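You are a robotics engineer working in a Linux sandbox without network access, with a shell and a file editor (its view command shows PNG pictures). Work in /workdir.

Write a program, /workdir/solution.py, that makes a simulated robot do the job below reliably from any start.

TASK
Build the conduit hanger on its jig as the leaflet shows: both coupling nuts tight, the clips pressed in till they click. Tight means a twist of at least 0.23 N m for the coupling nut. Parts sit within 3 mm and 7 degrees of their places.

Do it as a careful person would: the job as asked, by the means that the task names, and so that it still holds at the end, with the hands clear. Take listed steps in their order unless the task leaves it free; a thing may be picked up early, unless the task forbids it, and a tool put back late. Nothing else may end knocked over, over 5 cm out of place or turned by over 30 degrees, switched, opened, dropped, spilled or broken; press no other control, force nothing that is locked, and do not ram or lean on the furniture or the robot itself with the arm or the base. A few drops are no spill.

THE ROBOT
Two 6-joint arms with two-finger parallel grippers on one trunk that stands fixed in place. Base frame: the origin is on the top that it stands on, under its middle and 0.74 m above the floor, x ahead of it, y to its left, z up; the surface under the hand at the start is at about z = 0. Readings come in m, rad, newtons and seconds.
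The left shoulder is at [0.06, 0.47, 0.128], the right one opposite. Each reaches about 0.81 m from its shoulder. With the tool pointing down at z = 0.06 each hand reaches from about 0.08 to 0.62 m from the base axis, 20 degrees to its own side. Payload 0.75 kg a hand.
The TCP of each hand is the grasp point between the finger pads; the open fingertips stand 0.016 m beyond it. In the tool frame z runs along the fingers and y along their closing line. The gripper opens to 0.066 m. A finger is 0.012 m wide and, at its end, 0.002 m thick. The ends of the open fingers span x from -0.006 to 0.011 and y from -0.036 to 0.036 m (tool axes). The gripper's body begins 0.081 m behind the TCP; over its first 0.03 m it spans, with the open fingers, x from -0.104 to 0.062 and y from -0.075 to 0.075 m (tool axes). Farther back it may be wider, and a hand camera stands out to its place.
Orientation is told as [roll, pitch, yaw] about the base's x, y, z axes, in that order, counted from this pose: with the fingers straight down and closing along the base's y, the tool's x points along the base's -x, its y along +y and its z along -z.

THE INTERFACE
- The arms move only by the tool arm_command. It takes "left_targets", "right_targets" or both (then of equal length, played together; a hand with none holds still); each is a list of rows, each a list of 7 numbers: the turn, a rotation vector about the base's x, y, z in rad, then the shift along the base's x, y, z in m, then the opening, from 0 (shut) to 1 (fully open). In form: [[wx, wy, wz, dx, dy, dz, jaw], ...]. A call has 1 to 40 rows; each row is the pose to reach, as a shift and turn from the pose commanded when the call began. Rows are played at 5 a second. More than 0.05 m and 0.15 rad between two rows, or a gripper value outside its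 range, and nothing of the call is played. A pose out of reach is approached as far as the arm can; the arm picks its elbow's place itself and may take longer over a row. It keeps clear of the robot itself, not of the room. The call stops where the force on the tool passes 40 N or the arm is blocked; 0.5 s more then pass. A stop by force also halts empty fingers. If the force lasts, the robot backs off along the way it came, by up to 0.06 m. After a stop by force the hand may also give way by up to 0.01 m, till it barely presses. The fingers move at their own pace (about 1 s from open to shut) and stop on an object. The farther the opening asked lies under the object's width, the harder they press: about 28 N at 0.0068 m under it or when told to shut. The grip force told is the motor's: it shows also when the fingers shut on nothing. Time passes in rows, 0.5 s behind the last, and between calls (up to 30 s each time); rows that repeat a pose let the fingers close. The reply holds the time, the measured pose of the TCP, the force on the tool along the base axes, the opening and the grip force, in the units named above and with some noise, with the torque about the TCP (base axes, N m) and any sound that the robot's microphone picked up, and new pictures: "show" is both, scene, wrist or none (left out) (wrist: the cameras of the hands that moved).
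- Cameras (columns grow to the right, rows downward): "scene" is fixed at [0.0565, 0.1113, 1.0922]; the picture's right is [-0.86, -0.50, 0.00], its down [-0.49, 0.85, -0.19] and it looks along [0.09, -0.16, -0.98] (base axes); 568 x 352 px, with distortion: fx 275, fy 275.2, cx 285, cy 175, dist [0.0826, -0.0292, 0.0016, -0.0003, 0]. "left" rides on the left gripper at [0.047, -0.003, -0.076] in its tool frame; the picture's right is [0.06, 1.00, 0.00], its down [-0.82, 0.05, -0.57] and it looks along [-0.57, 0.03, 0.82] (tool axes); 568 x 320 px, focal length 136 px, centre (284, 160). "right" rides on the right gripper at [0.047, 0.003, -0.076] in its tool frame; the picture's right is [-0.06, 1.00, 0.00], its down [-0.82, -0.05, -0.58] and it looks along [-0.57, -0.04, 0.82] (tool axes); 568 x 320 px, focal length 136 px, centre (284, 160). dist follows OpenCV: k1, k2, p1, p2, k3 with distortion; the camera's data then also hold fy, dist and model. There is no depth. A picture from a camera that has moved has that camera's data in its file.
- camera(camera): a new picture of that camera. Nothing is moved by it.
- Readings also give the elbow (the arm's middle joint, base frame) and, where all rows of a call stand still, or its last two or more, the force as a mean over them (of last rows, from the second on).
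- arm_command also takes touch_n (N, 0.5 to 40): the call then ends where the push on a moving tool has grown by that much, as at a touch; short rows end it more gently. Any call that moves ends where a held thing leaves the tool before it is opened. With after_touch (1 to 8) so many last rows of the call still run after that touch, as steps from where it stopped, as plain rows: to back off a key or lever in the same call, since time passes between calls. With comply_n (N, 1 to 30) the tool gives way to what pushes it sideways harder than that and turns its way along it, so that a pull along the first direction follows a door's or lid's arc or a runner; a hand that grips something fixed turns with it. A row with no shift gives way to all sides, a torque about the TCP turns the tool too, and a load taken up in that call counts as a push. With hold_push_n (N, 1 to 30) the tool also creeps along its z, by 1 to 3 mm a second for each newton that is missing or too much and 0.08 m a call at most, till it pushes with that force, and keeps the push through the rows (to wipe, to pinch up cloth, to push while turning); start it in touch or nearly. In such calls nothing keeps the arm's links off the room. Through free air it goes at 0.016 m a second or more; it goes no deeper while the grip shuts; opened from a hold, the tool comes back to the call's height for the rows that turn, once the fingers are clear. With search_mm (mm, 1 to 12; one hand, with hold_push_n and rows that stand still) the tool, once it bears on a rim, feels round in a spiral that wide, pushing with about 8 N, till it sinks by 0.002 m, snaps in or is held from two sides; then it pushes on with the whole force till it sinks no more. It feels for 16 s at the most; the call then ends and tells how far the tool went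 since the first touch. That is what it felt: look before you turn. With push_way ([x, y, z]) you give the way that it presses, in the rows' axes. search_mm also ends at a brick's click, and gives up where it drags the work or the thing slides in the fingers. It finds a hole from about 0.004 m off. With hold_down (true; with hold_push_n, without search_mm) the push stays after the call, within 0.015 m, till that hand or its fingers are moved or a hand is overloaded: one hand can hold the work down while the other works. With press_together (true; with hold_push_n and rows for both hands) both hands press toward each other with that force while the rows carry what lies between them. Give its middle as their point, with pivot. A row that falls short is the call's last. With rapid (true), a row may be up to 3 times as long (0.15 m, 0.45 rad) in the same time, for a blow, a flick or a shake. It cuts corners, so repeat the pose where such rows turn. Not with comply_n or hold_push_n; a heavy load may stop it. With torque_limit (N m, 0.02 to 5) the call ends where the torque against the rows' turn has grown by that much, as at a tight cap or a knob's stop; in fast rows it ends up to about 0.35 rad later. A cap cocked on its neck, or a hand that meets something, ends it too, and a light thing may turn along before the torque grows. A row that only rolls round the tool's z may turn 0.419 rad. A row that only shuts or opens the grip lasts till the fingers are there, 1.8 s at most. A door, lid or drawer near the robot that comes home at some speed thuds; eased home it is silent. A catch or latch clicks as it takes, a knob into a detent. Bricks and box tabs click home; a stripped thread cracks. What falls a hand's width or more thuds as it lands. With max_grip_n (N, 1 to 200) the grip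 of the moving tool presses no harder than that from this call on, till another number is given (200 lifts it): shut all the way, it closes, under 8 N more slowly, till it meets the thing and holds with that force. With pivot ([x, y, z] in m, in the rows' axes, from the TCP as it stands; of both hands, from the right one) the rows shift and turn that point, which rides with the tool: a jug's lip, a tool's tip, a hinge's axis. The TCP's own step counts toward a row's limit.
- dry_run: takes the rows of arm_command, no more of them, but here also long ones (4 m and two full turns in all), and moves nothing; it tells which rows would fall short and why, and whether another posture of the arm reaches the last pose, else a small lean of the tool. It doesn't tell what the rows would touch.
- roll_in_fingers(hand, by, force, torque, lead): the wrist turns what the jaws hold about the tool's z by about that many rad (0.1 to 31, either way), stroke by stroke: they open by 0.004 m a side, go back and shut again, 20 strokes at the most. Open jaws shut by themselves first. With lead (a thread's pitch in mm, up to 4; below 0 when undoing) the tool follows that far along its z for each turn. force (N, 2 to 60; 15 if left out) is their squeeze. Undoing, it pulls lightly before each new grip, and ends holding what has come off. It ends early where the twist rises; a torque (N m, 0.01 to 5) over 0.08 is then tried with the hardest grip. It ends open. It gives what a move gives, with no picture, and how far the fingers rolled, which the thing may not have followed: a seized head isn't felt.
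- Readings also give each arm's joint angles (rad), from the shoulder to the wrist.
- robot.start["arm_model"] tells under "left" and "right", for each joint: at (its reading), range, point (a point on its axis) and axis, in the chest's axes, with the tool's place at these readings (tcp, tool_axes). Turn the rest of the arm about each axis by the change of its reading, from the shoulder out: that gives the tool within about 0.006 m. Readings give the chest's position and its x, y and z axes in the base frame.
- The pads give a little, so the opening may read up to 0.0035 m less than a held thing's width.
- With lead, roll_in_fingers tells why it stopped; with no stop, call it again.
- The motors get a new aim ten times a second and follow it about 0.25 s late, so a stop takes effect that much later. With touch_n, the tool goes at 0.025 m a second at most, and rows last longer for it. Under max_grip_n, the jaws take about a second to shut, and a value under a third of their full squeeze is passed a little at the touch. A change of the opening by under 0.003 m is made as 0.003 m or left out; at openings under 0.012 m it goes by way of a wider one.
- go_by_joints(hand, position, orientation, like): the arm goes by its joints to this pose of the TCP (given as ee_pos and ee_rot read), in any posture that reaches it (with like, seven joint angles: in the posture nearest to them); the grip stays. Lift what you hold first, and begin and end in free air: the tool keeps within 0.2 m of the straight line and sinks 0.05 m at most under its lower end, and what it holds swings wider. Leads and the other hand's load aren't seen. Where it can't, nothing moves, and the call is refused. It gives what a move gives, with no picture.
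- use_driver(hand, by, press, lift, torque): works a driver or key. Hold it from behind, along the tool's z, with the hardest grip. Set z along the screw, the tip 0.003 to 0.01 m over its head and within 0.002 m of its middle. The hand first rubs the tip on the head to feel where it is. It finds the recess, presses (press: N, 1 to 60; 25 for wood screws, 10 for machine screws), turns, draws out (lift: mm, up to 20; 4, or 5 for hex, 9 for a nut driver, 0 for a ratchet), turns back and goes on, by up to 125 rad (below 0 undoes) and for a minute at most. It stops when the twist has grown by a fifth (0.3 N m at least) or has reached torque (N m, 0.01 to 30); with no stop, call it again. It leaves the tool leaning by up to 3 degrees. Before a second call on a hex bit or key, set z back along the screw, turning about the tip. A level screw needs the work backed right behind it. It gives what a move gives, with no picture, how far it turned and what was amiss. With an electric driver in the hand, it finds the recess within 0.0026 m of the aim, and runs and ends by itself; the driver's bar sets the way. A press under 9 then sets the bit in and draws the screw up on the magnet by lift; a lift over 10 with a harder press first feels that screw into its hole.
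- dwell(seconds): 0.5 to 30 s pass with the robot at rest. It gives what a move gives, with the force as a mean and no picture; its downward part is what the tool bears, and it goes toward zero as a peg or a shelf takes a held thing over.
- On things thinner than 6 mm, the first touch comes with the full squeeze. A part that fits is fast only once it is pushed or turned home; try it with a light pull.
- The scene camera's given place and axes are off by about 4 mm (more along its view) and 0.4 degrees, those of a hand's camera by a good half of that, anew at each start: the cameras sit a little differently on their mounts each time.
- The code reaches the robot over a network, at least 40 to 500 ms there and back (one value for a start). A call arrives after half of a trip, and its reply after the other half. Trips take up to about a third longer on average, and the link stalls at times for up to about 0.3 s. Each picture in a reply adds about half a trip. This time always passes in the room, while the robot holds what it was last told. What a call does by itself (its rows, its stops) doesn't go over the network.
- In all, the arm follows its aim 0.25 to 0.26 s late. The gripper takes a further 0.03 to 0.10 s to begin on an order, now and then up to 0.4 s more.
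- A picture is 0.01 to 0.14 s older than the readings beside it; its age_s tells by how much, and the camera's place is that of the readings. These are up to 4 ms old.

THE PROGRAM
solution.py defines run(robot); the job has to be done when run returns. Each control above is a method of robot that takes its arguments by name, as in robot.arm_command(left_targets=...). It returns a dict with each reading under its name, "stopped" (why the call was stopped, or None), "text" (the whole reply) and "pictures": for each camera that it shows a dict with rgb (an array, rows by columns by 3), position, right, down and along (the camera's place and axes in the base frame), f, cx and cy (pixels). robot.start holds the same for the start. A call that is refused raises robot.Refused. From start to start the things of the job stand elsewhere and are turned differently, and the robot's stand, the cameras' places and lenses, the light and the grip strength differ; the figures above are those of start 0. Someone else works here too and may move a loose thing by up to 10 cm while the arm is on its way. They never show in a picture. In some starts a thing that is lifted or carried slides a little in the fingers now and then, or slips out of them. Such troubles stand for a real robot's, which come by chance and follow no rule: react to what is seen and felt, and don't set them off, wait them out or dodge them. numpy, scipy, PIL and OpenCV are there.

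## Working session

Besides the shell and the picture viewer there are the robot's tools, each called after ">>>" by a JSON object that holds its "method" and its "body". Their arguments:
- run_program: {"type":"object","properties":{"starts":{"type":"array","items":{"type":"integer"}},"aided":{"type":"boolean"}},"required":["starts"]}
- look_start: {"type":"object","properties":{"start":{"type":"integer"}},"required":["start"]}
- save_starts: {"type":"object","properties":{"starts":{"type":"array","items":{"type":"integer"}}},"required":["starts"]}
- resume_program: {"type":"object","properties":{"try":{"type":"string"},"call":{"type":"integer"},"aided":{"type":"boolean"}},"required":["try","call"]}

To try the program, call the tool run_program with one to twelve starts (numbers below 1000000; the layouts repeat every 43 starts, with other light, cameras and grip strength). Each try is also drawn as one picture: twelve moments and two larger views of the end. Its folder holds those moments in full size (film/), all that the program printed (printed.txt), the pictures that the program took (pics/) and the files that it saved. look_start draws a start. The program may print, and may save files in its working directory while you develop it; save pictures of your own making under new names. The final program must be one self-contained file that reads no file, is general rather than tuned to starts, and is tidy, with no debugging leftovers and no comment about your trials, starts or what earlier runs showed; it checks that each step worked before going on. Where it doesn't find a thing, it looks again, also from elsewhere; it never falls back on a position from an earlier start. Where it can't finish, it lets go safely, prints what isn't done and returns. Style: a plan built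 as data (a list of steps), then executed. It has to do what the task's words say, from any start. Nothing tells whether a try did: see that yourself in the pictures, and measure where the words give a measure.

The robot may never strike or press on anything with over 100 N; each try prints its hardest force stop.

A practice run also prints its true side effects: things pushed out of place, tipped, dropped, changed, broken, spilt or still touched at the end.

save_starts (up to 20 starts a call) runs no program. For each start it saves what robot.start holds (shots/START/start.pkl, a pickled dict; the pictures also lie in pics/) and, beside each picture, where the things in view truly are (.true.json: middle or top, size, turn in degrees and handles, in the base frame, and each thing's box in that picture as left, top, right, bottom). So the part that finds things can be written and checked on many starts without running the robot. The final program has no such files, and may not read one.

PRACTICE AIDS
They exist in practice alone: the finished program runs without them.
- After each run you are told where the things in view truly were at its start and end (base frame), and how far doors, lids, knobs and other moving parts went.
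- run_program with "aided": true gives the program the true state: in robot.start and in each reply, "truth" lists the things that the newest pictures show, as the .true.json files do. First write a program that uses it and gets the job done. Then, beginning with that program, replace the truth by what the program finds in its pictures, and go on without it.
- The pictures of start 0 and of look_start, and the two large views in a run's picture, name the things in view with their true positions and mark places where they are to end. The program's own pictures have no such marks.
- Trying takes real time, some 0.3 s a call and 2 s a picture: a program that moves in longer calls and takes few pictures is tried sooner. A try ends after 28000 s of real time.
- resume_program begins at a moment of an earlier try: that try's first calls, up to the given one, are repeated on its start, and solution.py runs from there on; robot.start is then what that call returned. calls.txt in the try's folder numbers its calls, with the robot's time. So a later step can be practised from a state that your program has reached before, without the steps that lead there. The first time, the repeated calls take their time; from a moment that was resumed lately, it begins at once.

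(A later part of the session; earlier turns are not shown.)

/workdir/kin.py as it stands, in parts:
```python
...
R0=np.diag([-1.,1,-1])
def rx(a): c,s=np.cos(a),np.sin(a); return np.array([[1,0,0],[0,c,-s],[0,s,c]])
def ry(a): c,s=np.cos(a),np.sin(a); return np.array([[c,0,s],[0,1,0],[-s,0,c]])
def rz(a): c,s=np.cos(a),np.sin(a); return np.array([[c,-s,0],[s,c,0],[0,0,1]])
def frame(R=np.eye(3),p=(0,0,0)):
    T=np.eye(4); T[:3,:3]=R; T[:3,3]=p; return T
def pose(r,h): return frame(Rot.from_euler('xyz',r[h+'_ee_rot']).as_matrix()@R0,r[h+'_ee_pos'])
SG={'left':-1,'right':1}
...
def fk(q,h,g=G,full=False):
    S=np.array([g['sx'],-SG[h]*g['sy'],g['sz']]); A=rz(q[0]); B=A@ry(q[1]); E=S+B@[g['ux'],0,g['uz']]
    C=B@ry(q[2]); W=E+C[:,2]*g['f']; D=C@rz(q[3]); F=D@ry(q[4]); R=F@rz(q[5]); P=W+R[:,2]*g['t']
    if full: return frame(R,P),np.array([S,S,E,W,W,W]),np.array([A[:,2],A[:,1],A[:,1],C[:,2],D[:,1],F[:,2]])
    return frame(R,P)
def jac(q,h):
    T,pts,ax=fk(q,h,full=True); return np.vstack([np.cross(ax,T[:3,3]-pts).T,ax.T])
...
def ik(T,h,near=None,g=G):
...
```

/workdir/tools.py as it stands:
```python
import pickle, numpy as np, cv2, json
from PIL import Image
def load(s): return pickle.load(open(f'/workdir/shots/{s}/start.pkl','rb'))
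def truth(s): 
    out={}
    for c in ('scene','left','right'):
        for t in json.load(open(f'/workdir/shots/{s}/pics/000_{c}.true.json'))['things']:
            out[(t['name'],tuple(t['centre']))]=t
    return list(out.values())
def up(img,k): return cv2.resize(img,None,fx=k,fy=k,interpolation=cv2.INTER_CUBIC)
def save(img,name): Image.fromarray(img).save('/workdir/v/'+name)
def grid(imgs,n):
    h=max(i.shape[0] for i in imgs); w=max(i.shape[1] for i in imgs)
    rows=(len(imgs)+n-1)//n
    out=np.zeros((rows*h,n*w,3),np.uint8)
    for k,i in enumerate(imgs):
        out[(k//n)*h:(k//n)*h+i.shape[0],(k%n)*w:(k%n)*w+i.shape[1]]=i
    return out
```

```bash
cd /workdir; ls -l --time-style=full-iso runs/006_start0 runs/006_start1 | cut -c30-; python -c "
from kin import *
from tools import *
np.set_printoptions(suppress=True,linewidth=200,precision=1)
L=pickle.load(open('runs/006_start0/log.pkl','rb'))
h='left'
for i,(qc,r) in enumerate(L[:50]):
    q=ik(pose(r,h),h); tau=jac(q,h).T@np.r_[r.get('left_mean force',r['left_wrist_force']),r['left_wrist_torque']]
    print(i,r['time_s'],(qc-L[0][0])*1e3,(qc-q)*1e3,(tau*10), (pose(r,h)-fk(qc,h))[:3,3]*1e3)
"
```

```text
164 1970-01-01 00:00:00.000000000 +0000 calls.txt
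096 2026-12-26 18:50:59.315841914 +0000 film
094 1970-01-01 00:00:00.000000000 +0000 film.png
079 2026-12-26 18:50:45.955841914 +0000 log.pkl
096 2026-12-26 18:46:20.626546921 +0000 pics
  0 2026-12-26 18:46:20.579841914 +0000 printed.txt
900 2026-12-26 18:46:19.875615176 +0000 solution.py



156 1970-01-01 00:00:00.000000000 +0000 calls.txt
096 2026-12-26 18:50:52.943841914 +0000 film
433 1970-01-01 00:00:00.000000000 +0000 film.png
186 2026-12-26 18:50:39.619841914 +0000 log.pkl
096 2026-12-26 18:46:21.884187953 +0000 pics
  0 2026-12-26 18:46:21.843841914 +0000 printed.txt
900 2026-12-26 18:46:21.149370118 +0000 solution.py
0 2.7 [0. 0. 0. 0. 0. 0.] [  0.7 -16.5   5.9  -2.6 -10.7  -0.7] [ -0.4  -0.2 -16.2  -0.1  -9.9   0.1] [-0.   0.4 -4.7]
1 5.1 [0. 0. 0. 0. 0. 0.] [  1.1 -15.6   4.2  -2.7 -10.   -2.3] [  0.7  -0.3 -14.6  -0.1  -8.9  -0.4] [-0.3  0.6 -4.8]
2 7.4 [0. 0. 0. 0. 0. 0.] [  0.9 -14.2   2.1  -2.3  -7.   -2.5] [  1.    0.3 -11.8   0.5  -7.6   0.1] [-0.3  0.6 -4.9]
3 9.7 [0. 0. 0. 0. 0. 0.] [  1.  -13.6   2.   -2.3  -7.5  -2.5] [  1.1   0.5 -10.9   0.3  -7.1  -0.4] [-0.4  0.7 -4.7]
4 11.1 [ 5.  5. -5.  5.  5.  5.] [ 4.6 -7.8 -3.8 -1.9 -1.9  2.4] [ -1.4  -0.1 -11.3  -0.3  -6.9   0. ] [-1.9  0.3 -4.1]
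5 12.6 [ 10.  10. -10.  10.  10.  10.] [ 6.  -3.4 -7.6 -3.6  2.2  5.6] [-0.6  1.5 -2.6 -1.  -3.4 -0.4] [-2.3  0.4 -3.5]
6 14.0 [ 15.  15. -15.  15.  15.  15.] [  2.3   2.5 -13.9   2.4   9.2   3.6] [-0.5  5.4  6.9 -0.9  1.8 -0.4] [-2.3  0.9 -3. ]
7 15.4 [ 20.  20. -20.  20.  20.  20.] [  2.9   8.2 -15.5   1.5   5.6   5.6] [-0.4  5.4 12.4 -1.   4.7 -0.1] [-3.   1.8 -1.2]
8 16.8 [ 25.  25. -25.  25.  25.  25.] [  4.2  13.3 -16.8   0.3   7.6  -0.5] [-0.5  6.4 14.2 -0.8  6.1 -0.3] [-3.3  1.7  0.3]
9 18.2 [ 30.  30. -30.  30.  30.  30.] [  3.9  16.4 -11.1  -0.1   0.3   0.4] [-0.7  3.7 16.5 -1.1  8.5 -0.2] [-3.1  1.7  3.2]
10 19.7 [ 35.  35. -35.  35.  35.  35.] [  3.6  18.5 -15.2  -0.8   5.1   2.5] [-1.2  3.5 15.5 -1.6  7.9 -0.2] [-3.   2.   2.9]
11 21.1 [ 40.  40. -40.  40.  40.  40.] [  4.1  18.8 -16.4  -1.8   6.8   4.5] [-1.   3.2 15.6 -0.5  7.9  0. ] [-3.   1.9  2.7]
12 22.6 [ 35.  35. -35.  35.  35.  35.] [ 0.7 12.6 -9.7 -6.8  1.3  1.2] [ 0.4  2.3  9.5  0.1  5.2 -0. ] [-0.7  2.7  2.2]
13 24.0 [ 30.  30. -30.  30.  30.  30.] [-1.9  7.3 -4.2 -2.8 -4.3 -2.9] [2.9 0.1 2.5 1.9 1.4 0.1] [-0.2  2.5  1.7]
14 25.4 [ 25.  25. -25.  25.  25.  25.] [ 0.8  2.9 -0.9 -6.3 -3.1 -2.4] [ 0.6 -3.2 -9.7  1.3 -4.6  0.3] [0.2 1.3 0.9]
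15 26.9 [ 20.  20. -20.  20.  20.  20.] [ 1.2 -2.3  3.2 -1.6 -6.5 -0.5] [  0.6  -3.  -10.8   0.4  -5.    0. ] [-0.3  0.2  0.1]
16 28.3 [ 15.  15. -15.  15.  15.  15.] [ 0.3 -5.7 -2.5 -4.2  0.8 -3.7] [  1.4  -2.  -12.5   1.2  -6.4  -0.3] [ 0.3  0.8 -2.9]
17 29.8 [ 10.  10. -10.  10.  10.  10.] [ 1.3 -9.9  0.7 -9.1 -3.3 -2.7] [  0.9  -2.  -14.    1.3  -7.7   0.3] [ 0.8  1.  -3.6]
18 31.2 [ 5.  5. -5.  5.  5.  5.] [  0.4 -14.6   3.3  -6.1  -7.9   3.2] [  1.8  -2.  -15.2   1.6  -8.4   0.3] [ 0.6  1.  -4.7]
19 32.6 [0. 0. 0. 0. 0. 0.] [  1.  -13.9  -0.4  -9.7  -4.7   3.6] [  1.1  -0.2 -15.7   1.2  -9.6   0.1] [ 0.7  1.6 -5.5]
20 34.0 [-5. -5.  5. -5. -5. -5.] [ -1.7 -16.8   4.2  -3.7  -6.6  -2.1] [  1.4  -0.3 -15.2   0.2  -9.1  -0.3] [ 1.2  0.8 -5.3]
21 35.5 [-10. -10.  10. -10. -10. -10.] [  0.8 -14.5   1.8  -6.9  -5.4  -0.1] [ -0.4  -1.1 -15.4  -0.1  -9.1   0.2] [ 0.6  0.9 -5.1]
22 36.9 [-15. -15.  15. -15. -15. -15.] [  3.6 -13.7  -0.2 -10.6  -3.8   9.4] [  0.7  -1.1 -16.3   0.6 -10.    0.3] [ 0.2  0.9 -5.4]
23 38.3 [-20. -20.  20. -20. -20. -20.] [  1.5 -16.    3.8  -7.3  -7.4   7.1] [ -0.1  -1.2 -15.9   0.4  -9.2   0.2] [ 0.5  0.6 -5.1]
24 39.7 [-25. -25.  25. -25. -25. -25.] [ -1.7 -17.9   6.7  -2.   -9.    0.2] [  0.6  -0.6 -15.9  -0.1  -9.5  -0.1] [ 1.   0.3 -5. ]
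25 41.2 [-30. -30.  30. -30. -30. -30.] [  0.3 -15.9   5.5  -7.8  -8.3   3.3] [  0.4  -0.3 -15.3   0.4  -9.    0.2] [ 1.2  0.7 -4.6]
26 42.6 [-35. -35.  35. -35. -35. -35.] [ -1.1 -14.7   2.4  -3.7  -5.    1.4] [  1.3  -1.1 -15.5   1.   -9.2   0.2] [ 0.9  0.7 -5. ]
27 44.0 [-40. -40.  40. -40. -40. -40.] [  1.  -12.4   0.8  -7.2  -4.4   1.1] [  1.1   0.1 -14.    0.5  -8.1   0. ] [ 0.6  0.9 -4.6]
28 45.5 [-35. -35.  35. -35. -35. -35.] [ 6.8 -6.4 -5.1 -4.   1.6  6.2] [ -0.8   0.  -10.9  -0.2  -7.1  -0. ] [-2.1 -0.1 -4. ]
29 46.9 [-30. -30.  30. -30. -30. -30.] [ 7.3 -1.5 -8.6 -5.6  4.3  9.6] [-0.5  3.  -1.  -0.6 -3.7 -0.1] [-2.3  0.4 -3.1]
30 48.3 [-25. -25.  25. -25. -25. -25.] [  6.1   2.8 -10.1  -6.1   1.5   8. ] [-0.2  6.5 10.3  0.2  3.7 -0.3] [-2.4  1.5 -1.9]
31 49.7 [-20. -20.  20. -20. -20. -20.] [  5.7   9.2 -11.3  -7.    1.4   7.2] [-1.1  4.8 13.6 -0.6  5.4 -0.2] [-2.4  2.   0.2]
32 51.1 [-15. -15.  15. -15. -15. -15.] [  5.2  12.8 -14.5  -2.    6.    8.7] [-1.3  5.2 12.6 -0.2  5.5  0.2] [-3.   1.6  0.7]
33 52.6 [-10. -10.  10. -10. -10. -10.] [  5.9  17.3 -12.9  -4.1   3.4  11.3] [-0.6  3.9 15.7 -0.7  7.9 -0.6] [-3.   1.8  2.9]
34 54.0 [-5. -5.  5. -5. -5. -5.] [  3.9  17.5 -14.7  -3.5   3.2   5.5] [-0.8  4.5 16.  -0.6  7.7 -0.3] [-2.7  2.6  2.5]
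35 55.5 [0. 0. 0. 0. 0. 0.] [  5.3  20.1 -16.   -5.1   2.9   6.6] [-1.1  4.1 16.7 -1.2  8.3 -0. ] [-3.2  2.8  3.1]
36 56.9 [  3.1  -3.3  16.    2.6 -13.4   9. ] [ 2.3 16.2  0.1 -2.6 -8.5  0.6] [-1.  -4.9 -3.4 -0.3  1.2  0.2] [-1.4  1.3  6.3]
37 58.3 [ 32.6  23.7 -17.6 -31.6 -15.6   1. ] [  4.7  14.9 -11.3  -6.7   0.7   1.6] [-0.3  2.9 14.9  1.3  7.6  0.8] [-2.3  2.2  2.6]
38 60.0 [-58.1  -5.5 -31.1 -18.3 -13.6  -7.9] [ -1.6 -14.3 -13.   -0.9   2.   -2. ] [ 1.4  9.6  8.1  0.2 -0.1 -0.2] [-0.8  2.9 -9.6]
39 61.7 [ 10.3  26.1  -3.2  34.2 -16.6   8.8] [ 2.9 18.7 -4.5  1.8  1.6  1.3] [ 0.1 -6.6 -6.4 -0.2 -1.6 -0.1] [-1.8 -0.   6.1]
40 63.3 [ 22.6   2.4 -18.6 -23.  -11.4   5.5] [  2.8  -5.  -15.4  -3.9   1.8  -0.3] [-1.   8.  10.9  0.5  2.9  0.4] [-2.5  2.9 -6.5]
41 64.7 [-25.2  -5.2  -4.   13.5   5.4   8.9] [ -2.9 -11.9  -2.    0.5   7.9  -0.3] [  1.    0.8 -13.4   0.3 -10.6  -0.1] [ 1.5 -0.4 -5.2]
42 66.3 [-16.3  -3.2  19.6  37.3 -31.5  37.8] [ 3.  -9.2 -0.2 -0.8 -4.5  2.4] [ -1.   -2.6 -14.9  -0.5  -8.    0.2] [-1.3  0.2 -3.6]
43 68.0 [33.6 19.5  6.6 -7.8 36.5 49. ] [  2.1  13.8 -12.6  -0.2   6.8  -1.2] [-0.2  1.5  5.7  0.4  2.1 -0.1] [-2.   1.4  1.6]
44 69.4 [ 45.   32.9   8.9 -30.2  -0.1  16.4] [  4.9  21.7 -10.8  -8.8  -0.8   3.2] [ 0.3 -0.7  4.7 -0.2  4.8 -0.2] [-2.1  2.5  5.3]
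45 71.0 [-32.2   9.9  10.7  17.4 -29.6 -16.5] [-0.3 -1.5 -9.5 -4.  -3.6  0.7] [-0.5  1.6 -3.2 -0.2 -1.8  0. ] [-1.1  3.3 -3.3]
46 72.4 [-10.9 -29.2  43.5 -12.4   8.2  -6.5] [ 6.8 -9.7 -2.5 -7.   8.3  5.6] [ -0.8  -1.2 -16.2  -0.5 -12.1  -0.2] [-0.4 -1.5 -4.4]
47 74.1 [ 39.6  33.   15.8 -55.1   1.3  17.1] [  5.8  21.6 -18.6  -6.    1.1   6.1] [-1.2  4.6 16.5  0.2  9.8 -0.1] [-3.9  3.6  3. ]
48 75.5 [ 25.1 -15.4  45.6 -33.  -16.5  23.4] [  0.6 -12.7   0.3  -4.3  -4.5   6.5] [  2.8  -0.6 -14.7   1.   -8.4   0.1] [ 0.   1.  -4.7]
49 77.1 [  1.2  50.1   4.7 -15.8  -9.4 -27.3] [ -0.1  15.2 -13.1  -1.5   3.6   0.8] [-1.6  5.  18.  -1.1  8.8  0. ] [-1.4  2.7  2.2]
```

```bash
cd /workdir; cat > exp.py <<'E'
import pickle
def tool(p,yaw=0,pitch=0,roll=0): return frame(rz(np.radians(yaw))@ry(np.radians(pitch))@rx(np.radians(roll))@R0,p)
def run(robot):
    log=[]; cmd={h:pose(robot.start,h) for h in SG}
    def go(h,T,jaw=1,show='wrist',tag=''):
        q0=ik(cmd[h],h); q1=ik(T,h,q0)
        if q1 is None: print('unreach',tag); return
        w=Rot.from_matrix(T[:3,:3]@cmd[h][:3,:3].T).as_rotvec(); d=T[:3,3]-cmd[h][:3,3]
        n=int(max(np.linalg.norm(w)/0.13,np.linalg.norm(d)/0.04))+1
        rows=[list(w*k/n)+list(d*k/n)+[jaw] for k in range(1,n+1)]; rows+=[rows[-1]]*2
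        r=robot.arm_command(**{h+'_targets':rows},show=show); cmd[h]=T; log.append((h,tag,T,r))
        if r['stopped'] or 'reach' in r['text']: print(tag,r['stopped'],[l for l in r['text'].split('\n') if 'reach' in l])
    def look(h,p,z,tag,views):
        for yaw,pitch,off in views:
            T=tool([p[0],p[1],z],yaw,pitch); T[:3,3]+=rz(np.radians(yaw))@[off,0,0]
            go(h,T,tag=tag)
    k=round(robot.start['left_ee_pos'][0],3)
    V=[(0,0,0.03),(-60,0,0.03),(-120,0,0.03),(45,0,0.03),(0,-30,0.04),(-45,25,0.0)]
    go('left',tool([0.3,0.2,0.2]),show='none')
    go('right',tool([0.3,-0.08,0.2],90,-50),show='none')
    go('right',tool([0.3,0.02,0.2],90,-70),tag='hand')
    go('left',tool([0.3,0.2,0.2],-90),show='none'); log.append(('right','hand',cmd['right'],robot.camera(camera='right')))
    go('left',tool([0.3,0.2,0.2],-45),jaw=0.3,show='none'); log.append(('right','hand',cmd['right'],robot.camera(camera='right')))
    go('right',tool([0.3,-0.25,0.2]),show='none')
    go('left',tool([0.3,0.2,0.12]),tag='jig')
    look('left',[0.285,0.185],0.065,'pocket',V)
    look('left',[0.265,0.065],0.10,'jig',[(0,0,0.04),(-60,0,0.04)])
    look('left',[0.14,0.16],0.065,'strut',[(0,0,0.03),(-60,0,0.03),(-100,-30,0.02),(-150,0,0.03)])
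    look('left',[0.131,0.088],0.11,'strut',[(0,0,0.03),(-90,0,0.0)])
    go('left',tool([0.2,0.25,0.12]),show='none')
    look('left',[0.262,0.332],0.085,'saddle',[(40,0,0.0),(-50,0,0.0)])
    look('left',[0.396,0.126],0.045,'saddle',[(19,0,0.03),(-71,0,0.03),(19,-40,0.04),(-71,-40,0.04)])
    look('left',[0.378,0.286],0.06,'washer',[(0,0,0.03),(-60,0,0.03),(-22,-40,0.04)])
    go('left',tool([0.33,0.38,0.12]),show='none')
    look('left',[0.309,0.42],0.078,'bolt',[(0,0,0.0),(0,0,0.04),(-60,0,0.02),(0,-35,0.0)])
    go('left',tool([0.3,0.42,0.2]),show='none')
    look('right',[0.25,-0.055],0.07,'pocket',[(0,0,0.03),(60,0,0.03),(120,0,0.03)])
    look('right',[0.283,-0.204],0.052,'clip',[(0,0,0.045),(60,0,0.045),(120,0,0.045),(78,-40,0.05),(-12,-40,0.05),(168,-20,0.02)])
    look('right',[0.424,-0.301],0.06,'clip',[(0,0,0.045),(60,0,0.045),(-60,0,0.045),(40,-40,0.05)])
    look('right',[0.269,-0.42],0.045,'nut',[(0,0,0.03),(45,0,0.03),(-45,0,0.03),(45,-40,0.04),(-45,-40,0.04)])
    pickle.dump(log,open('log.pkl','wb'))
E
cat kin.py exp.py > solution.py
```

```text
(no output)
```

>>> {"method": "run_program", "body": {"starts": [0], "aided": true}}

```text
start 0: the program ran to its end; ended at 150 s after 57 calls; force stops 1, the hardest at 51 N; side effects: none; picture: runs/007_start0/film.png
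truly, at the start (base frame, m): slotted strut middle [0.131, 0.088, 0.011], turned -98.0 degrees; hex bolt middle [0.309, 0.42, 0.024], turned 68.0 degrees; square washer middle [0.391, 0.319, 0.017], turned -112.0 degrees; saddle washer middle [0.262, 0.332, 0.008], turned 40.0 degrees; hex bolt middle [0.211, 0.431, 0.024], turned 157.0 degrees; square washer middle [0.364, 0.252, 0.017], turned -112.0 degrees; saddle washer middle [0.396, 0.126, 0.008], turned -161.0 degrees; coupling nut middle [0.269, -0.42, 0.009], turned -135.0 degrees; coupling nut middle [0.407, 0.057, 0.009], turned -84.0 degrees; small conduit clip middle [0.186, -0.386, 0.011], turned -65.0 degrees; large conduit clip middle [0.424, -0.301, 0.014], turned 132.0 degrees; large conduit clip middle [0.484, -0.204, 0.016], turned 31.0 degrees; small conduit clip middle [0.283, -0.204, 0.011], turned -102.0 degrees; washer holder middle [0.378, 0.286, 0.007], turned -112.0 degrees; clip holder middle [0.35, -0.25, 0.008], turned -90.0 degrees; conduit hanger leaflet middle [0.606, 0.087, 0.133], turned -93.0 degrees
truly, at the end (base frame, m): slotted strut middle [0.131, 0.088, 0.011], turned -98.0 degrees; hex bolt middle [0.327, 0.427, 0.007], turned 116.0 degrees; square washer middle [0.454, 0.223, 0.017], turned -107.0 degrees; saddle washer middle [0.325, 0.26, 0.008], turned 75.0 degrees; hex bolt middle [0.211, 0.431, 0.024], turned 157.0 degrees; square washer middle [0.428, 0.137, 0.017], turned -112.0 degrees; saddle washer middle [0.38, 0.106, 0.008], turned -176.0 degrees; coupling nut middle [0.407, 0.04, 0.009], turned -70.0 degrees; small conduit clip middle [0.186, -0.386, 0.011], turned -65.0 degrees; large conduit clip middle [0.424, -0.301, 0.014], turned 132.0 degrees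; large conduit clip middle [0.484, -0.204, 0.016], turned 31.0 degrees; small conduit clip middle [0.283, -0.204, 0.011], turned -102.0 degrees; clip holder middle [0.35, -0.25, 0.008], turned -90.0 degrees; spanner middle [0.459, -0.273, 0.005], turned -94.0 degrees; washer holder middle [0.445, 0.188, 0.007], turned -107.0 degrees; conduit hanger leaflet middle [0.606, 0.087, 0.133], turned -93.0 degrees
strut None ["left hand out of reach, approached as far as the arm can: row 7 (row 7: the arm would meet the robot's body; short by 0.001 m and 0.07 rad)"]
strut None ["left hand out of reach, approached as far as the arm can: row 1 (row 1: the arm would meet the robot's body; short by 0.002 m and 0.07 rad)"]
strut None ["left hand out of reach, approached as far as the arm can: row 2 (row 2: the arm would meet the robot's body; short by 0.001 m and 0.087 rad)"]
saddle stopped in row 6 (left hand): the force on the tool passed its limit at 51 N (the readings are from after the stop); the commanded pose is now the measured one []
clip None ["right hand out of reach, approached as far as the arm can: row 5 (row 5: the arm can't take that pose from this posture; short by 0.005 m and 0.105 rad)"]
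clip None ["right hand out of reach, approached as far as the arm can: row 1 (row 1: the arm can't take that pose from this posture; short by 0.003 m and 0.122 rad)"]
clip None ["right hand out of reach, approached as far as the arm can: row 1 (row 1: the arm can't take that pose from this posture; short by 0.009 m and 0.122 rad)"]
clip None ["right hand out of reach, approached as far as the arm can: row 1 (row 1: the arm can't take that pose from this posture; short by 0.004 m and 0.105 rad)"]
clip None ["right hand out of reach, approached as far as the arm can: row 1 (row 1: the arm can't take that pose from this posture; short by 0.005 m and 0.122 rad)"]
clip None ["right hand out of reach, approached as far as the arm can: row 1 (row 1: the arm can't take that pose from this posture; short by 0.004 m and 0.105 rad)"]
nut None ["right hand out of reach, approached as far as the arm can: row 1 (row 1: the arm can't take that pose from this posture; short by 0.025 m and 0.105 rad)"]
nut None ["right hand out of reach, approached as far as the arm can: row 1 (row 1: the arm can't take that pose from this posture; short by 0.003 m and 0.105 rad)"]
nut None ["right hand out of reach, approached as far as the arm can: row 1 (row 1: the arm can't take that pose from this posture; short by 0.003 m and 0.105 rad)"]
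nut None ["right hand out of reach, approached as far as the arm can: row 1 (row 1: the arm can't take that pose from this posture; short by 0.003 m and 0.122 rad)"]
nut None ["right hand out of reach, approached as far as the arm can: row 1 (row 1: the arm can't take that pose from this posture; short by 0.004 m and 0.122 rad)"]
```

```bash
cd /workdir; python -c "
from tools import *
L=pickle.load(open('runs/007_start0/log.pkl','rb'))
for i,(h,t,T,r) in enumerate(L): print(i,h,t,end='; ')
P=lambda i:list(L[i][3]['pictures'].values())[0]['rgb']
save(grid([up(P(i)[::-1,::-1][100:,84:484].copy(),2) for i in (2,4,6)]+[up(P(i)[0:220,84:484].copy(),2) for i in (9,13,14)],2),'a.png')
print(L[19][3]['text'])
"
```

```text
0 left ; 1 right ; 2 right hand; 3 left ; 4 right hand; 5 left ; 6 right hand; 7 right ; 8 left jig; 9 left pocket; 10 left pocket; 11 left pocket; 12 left pocket; 13 left pocket; 14 left pocket; 15 left jig; 16 left jig; 17 left strut; 18 left strut; 19 left strut; 20 left strut; 21 left strut; 22 left strut; 23 left ; 24 left saddle; 25 left saddle; 26 left saddle; 27 left saddle; 28 left saddle; 29 left saddle; 30 left washer; 31 left washer; 32 left washer; 33 left ; 34 left bolt; 35 left bolt; 36 left bolt; 37 left bolt; 38 left ; 39 right pocket; 40 right pocket; 41 right pocket; 42 right clip; 43 right clip; 44 right clip; 45 right clip; 46 right clip; 47 right clip; 48 right clip; 49 right clip; 50 right clip; 51 right clip; 52 right nut; 53 right nut; 54 right nut; 55 right nut; 56 right nut; time_s: 57.7
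left_ee_pos: [0.1352, 0.1422, 0.0639]
left_ee_rot: [-0.028, -0.513, -1.745]
left_wrist_force: [-0.1, -1.7, -1.7]
left_mean force: [1.18, -3.43, -1.18]
left_wrist_torque: [-0.06, -0.07, 0.06]
left_finger_gap: 0.0658
left_gripper_force: 0.0
left_joint angles: [1.173, -0.117, 0.0, 2.396, 0.621, 0.52, -1.072]
left_elbow: [0.0689, 0.4481, 0.433]
right_ee_pos: [0.2986, -0.2514, 0.2041]
right_ee_rot: [0.007, -0.002, 0.003]
right_wrist_force: [-1.1, -0.2, -0.8]
right_mean force: [-0.45, -0.37, 0.09]
right_wrist_torque: [0.0, -0.01, 0.01]
right_finger_gap: 0.0661
right_gripper_force: 0.1
right_joint angles: [0.74, -0.119, 0.0, 1.785, 0.003, 1.468, 0.735]
right_elbow: [0.0779, -0.454, 0.433]
left joints allow a turn about the tool's z of: [1.92, -4.014]
chest position: [-0.0, -0.0001, 0.1281]
chest axes: [[1.0, 0.0, 0.0], [0.0, 1.0, 0.0], [0.0, 0.0, 1.0]]
```

View /workdir/v/a.png

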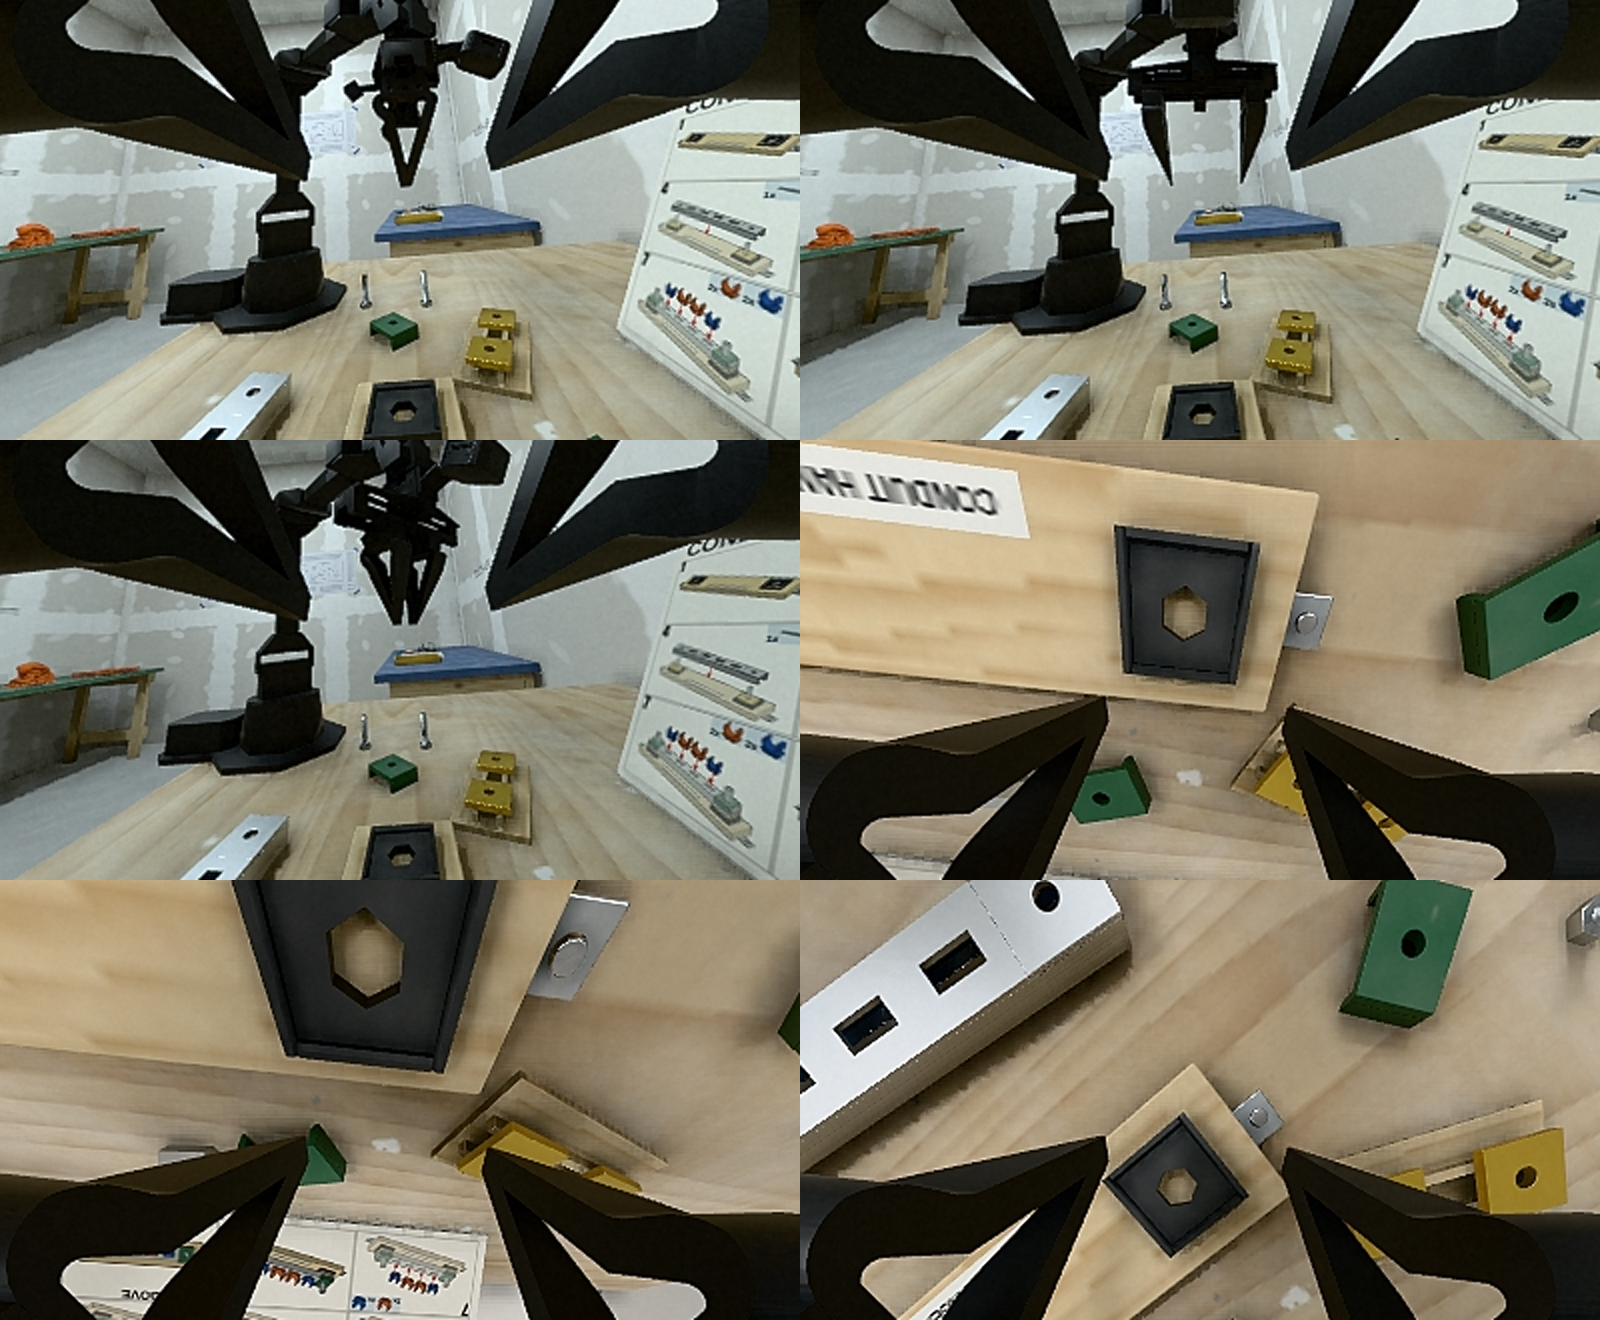

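```bash
cd /workdir; cat > vis0.py <<'E'
import numpy as np, cv2
from kin import *
def inv(T):
    R=T[:3,:3].T; return frame(R,-R@T[:3,3])
def apply(T,p): return np.asarray(p)@T[:3,:3].T+T[:3,3]
def twist(x): return frame(Rot.from_rotvec(x[:3]).as_matrix(),x[3:])
def rect(w,h,x=0,y=0): return np.array([[-w,-h],[w,-h],[w,h],[-w,h]])/2+[x,y]
def ngon(r,n,phase=0,x=0,y=0):
    a=phase+np.arange(n)*2*np.pi/n; return np.c_[r*np.cos(a)+x,r*np.sin(a)+y]
def hexagon(af,x=0): return ngon(af/np.sqrt(3),6,np.pi/6,x)
class Prism:
    def __init__(s,outer,z0,z1,holes=(),at=np.eye(4)):
        loops=[np.asarray(outer,float)]+[np.asarray(h,float)[::-1] for h in holes]
        s.a=np.vstack(loops)*1e-3; s.b=np.vstack([np.roll(l,-1,0) for l in loops])*1e-3
        s.z=(z0*1e-3,z1*1e-3); s.at=at; s.back=inv(at)
        e=s.b-s.a; n=np.c_[e[:,1],-e[:,0],0*e[:,0]]/np.linalg.norm(e,axis=1)[:,None]
        k=np.cumsum([0]+[len(l) for l in loops]); prev=np.concatenate([np.roll(np.arange(i,j),1) for i,j in zip(k,k[1:])])
        lift=lambda p,z: np.c_[p,np.full(len(p),z)]
        up=np.tile([0,0,1.],(len(n),1))
        s.p=apply(at,np.vstack([lift(s.a,s.z[1]),lift(s.a,s.z[0]),lift(s.a,s.z[0])]))
        s.q=apply(at,np.vstack([lift(s.b,s.z[1]),lift(s.b,s.z[0]),lift(s.a,s.z[1])]))
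        s.n1=np.vstack([up,-up,n[prev]])@at[:3,:3].T; s.n2=np.vstack([n,n,n])@at[:3,:3].T
    def hit(s,o,d):
        o=apply(s.back,o); d=d@s.back[:3,:3].T; e=s.b-s.a; w=s.a-o[:2]
        with np.errstate(all='ignore'):
            den=d[:,:1]*e[:,1]-d[:,1:2]*e[:,0]
            t=(w[:,0]*e[:,1]-w[:,1]*e[:,0])/den; u=(w[:,0]*d[:,1:2]-w[:,1]*d[:,:1])/den
            cross=(u>=0)&(u<1); z=o[2]+t*d[:,2:]
            best=np.where(cross&(t>0)&(z>=s.z[0])&(z<=s.z[1]),t,np.inf).min(1)
            for h in s.z:
                c=(h-o[2])/d[:,2]
                inside=(cross&(t>c[:,None])).sum(1)%2==1
                best=np.where(inside&(c>0)&(c<best),c,best)
        return best
class Shape:
    def __init__(s,*prisms):
        s.prisms=prisms
        for k in('p','q','n1','n2'): setattr(s,k,np.vstack([getattr(p,k) for p in prisms]))
        s.sharp=(s.n1*s.n2).sum(1)<0.8
    def hit(s,o,d): return np.min([p.hit(o,d) for p in s.prisms],0)
class View:
    def __init__(s,pic):
        s.rgb=pic['rgb']; s.f=pic['f']; s.c=np.array([pic['cx'],pic['cy']])-0.5
        U,_,V=np.linalg.svd(np.array([pic['right'],pic['down'],pic['along']]).T)
        s.told=frame(U@V,pic['position']); s.T=s.told.copy(); s.img=s.rgb.astype(np.float32)
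    def px(s,pc): return pc[...,:2]/np.maximum(pc[...,2:],1e-4)*s.f+s.c
    def rays(s,uv): return np.c_[(uv-s.c)/s.f,np.ones(len(uv))]
def samples(v,items,step=2.0,C=None):
    """items: (shape, pose in world). returns per item (edge idx, frac, normal px)"""
    Ci=inv(v.T if C is None else C); out=[]; M=[Ci@T for _,T in items]
    for (sh,_),A in zip(items,M):
        o=inv(A)[:3,3]; f1=((o-sh.p)*sh.n1).sum(1)>0; f2=((o-sh.p)*sh.n2).sum(1)>0
        e=np.nonzero((f1!=f2)|(f1&sh.sharp))[0]
        P,Q=apply(A,sh.p[e]),apply(A,sh.q[e])
        n=np.clip(np.round(np.linalg.norm(v.px(P)-v.px(Q),axis=1)/step),1,120).astype(int)
        idx=np.repeat(np.arange(len(e)),n); fr=(np.arange(n.sum())-np.repeat(np.cumsum(n)-n,n)+.5)/n[idx]
        X=P[idx]+(Q-P)[idx]*fr[:,None]; uv=v.px(X)
        ok=(X[:,2]>0.015)&(uv[:,0]>4)&(uv[:,0]<563)&(uv[:,1]>4)&(uv[:,1]<315)
        idx,fr,X,uv=idx[ok],fr[ok],X[ok],uv[ok]
        ok=np.ones(len(X),bool)
        if len(X):
          for (s2,_),B in zip(items,M):
            Bi=inv(B); ok&=s2.hit(Bi[:3,3],X@Bi[:3,:3].T)>1-0.0004/np.linalg.norm(X,axis=1)
        t=v.px(X+(Q-P)[idx]*1e-3)-uv; t/=np.linalg.norm(t,axis=1)[:,None]+1e-12
        out.append((e[idx][ok],fr[ok],uv[ok],np.c_[t[:,1],-t[:,0]][ok]))
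    return out
def draw(v,items,k=3,C=None,roi=None):
    im=cv2.resize(v.rgb,None,fx=k,fy=k,interpolation=cv2.INTER_CUBIC)
    for e,fr,uv,n in samples(v,items,1.5,C):
        for p in uv: cv2.circle(im,tuple(np.round(((p+.5)*k-.5)*16).astype(int)),12,(255,0,0),-1,cv2.LINE_AA,4)
    if roi is not None: im=im[roi[1]*k:roi[3]*k,roi[0]*k:roi[2]*k]
    return im
ALONGX=frame(np.array([[0,0,1],[1,0,0],[0,1,0.]]))   # profile (y,z) drawn out along x
ALONGY=frame(np.array([[1,0,0],[0,0,-1],[0,1,0.]]))  # profile (x,z) drawn out along -y
GEO=dict(span=120,pw=52,pin=43,board=14,floor=22,rim=26,hexaf=18,bl=320,bw=80,
  sh=12,slot1=23,slot2=69,sl=25,sw=15,web=2.5,wh=12,sadh=12,sadt=5,sadin=43,head=8,shank=10)
def models(g):
    m={}
    pk=[]
    for x in(-g['span'],g['span']):
        pk+=[Prism(rect(g['pw'],g['pw'],x),g['board'],g['rim'],[rect(g['pin'],g['pin'],x)]),Prism(rect(g['pin'],g['pin'],x),g['board'],g['floor'],[hexagon(g['hexaf'],x)])]
    m['jig']=Shape(*pk)
    m['board']=Shape(Prism(rect(g['bl'],g['bw']),0,g['board']))
    m['strut']=Shape(Prism(rect(300,41),21-g['web'],21,[ngon(g['sh']/2,16,0,x) for x in(-g['span'],g['span'])]+[rect(g['sl'],g['sw'],x) for x in(-g['slot2'],-g['slot1'],g['slot1'],g['slot2'])]))
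    m['washer']=Shape(Prism(rect(41,41),0,6,[ngon(g['wh']/2,16)]))
    w=(52-g['sadin'])/2
    m['saddle']=Shape(Prism(rect(40,52),16-g['sadt'],16,[ngon(g['sadh']/2,16)]),*[Prism(rect(40,w,0,y*(26-w/2)),0,16-g['sadt']) for y in(-1,1)])
    m['bolt']=Shape(Prism(hexagon(17),0,g['head']),Prism(ngon(g['shank']/2,16),g['head'],48))
    m['nut']=Shape(Prism(hexagon(17),-15,15,[ngon(5,16)]))
    return m
def at(x,y,z,yaw): return frame(rz(np.radians(yaw)),[x,y,z])
E
cat > t1.py <<'E'
from vis0 import *
from tools import *
L=pickle.load(open('runs/007_start0/log.pkl','rb'))
m=models(GEO)
items=[(m['jig'],at(0.267,0.066,0,-98)),(m['board'],at(0.267,0.066,0,-98)),(m['strut'],at(.131,.088,0,-98)),(m['washer'],at(.391,.319,.014,-112)),(m['washer'],at(.364,.252,.014,-112)),(m['saddle'],at(.262,.332,0,40)),(m['saddle'],at(.396,.126,0,-161)),(m['bolt'],at(.309,.42,0,68)),(m['bolt'],at(.211,.431,0,157))]
ims=[draw(View(L[i][3]['pictures']['left']),items,2,roi=(60,0,508,220)) for i in(8,9,11,14,15,17)]
save(grid(ims,2),'a.png')
E
python t1.py
```

```text
(no output)
```

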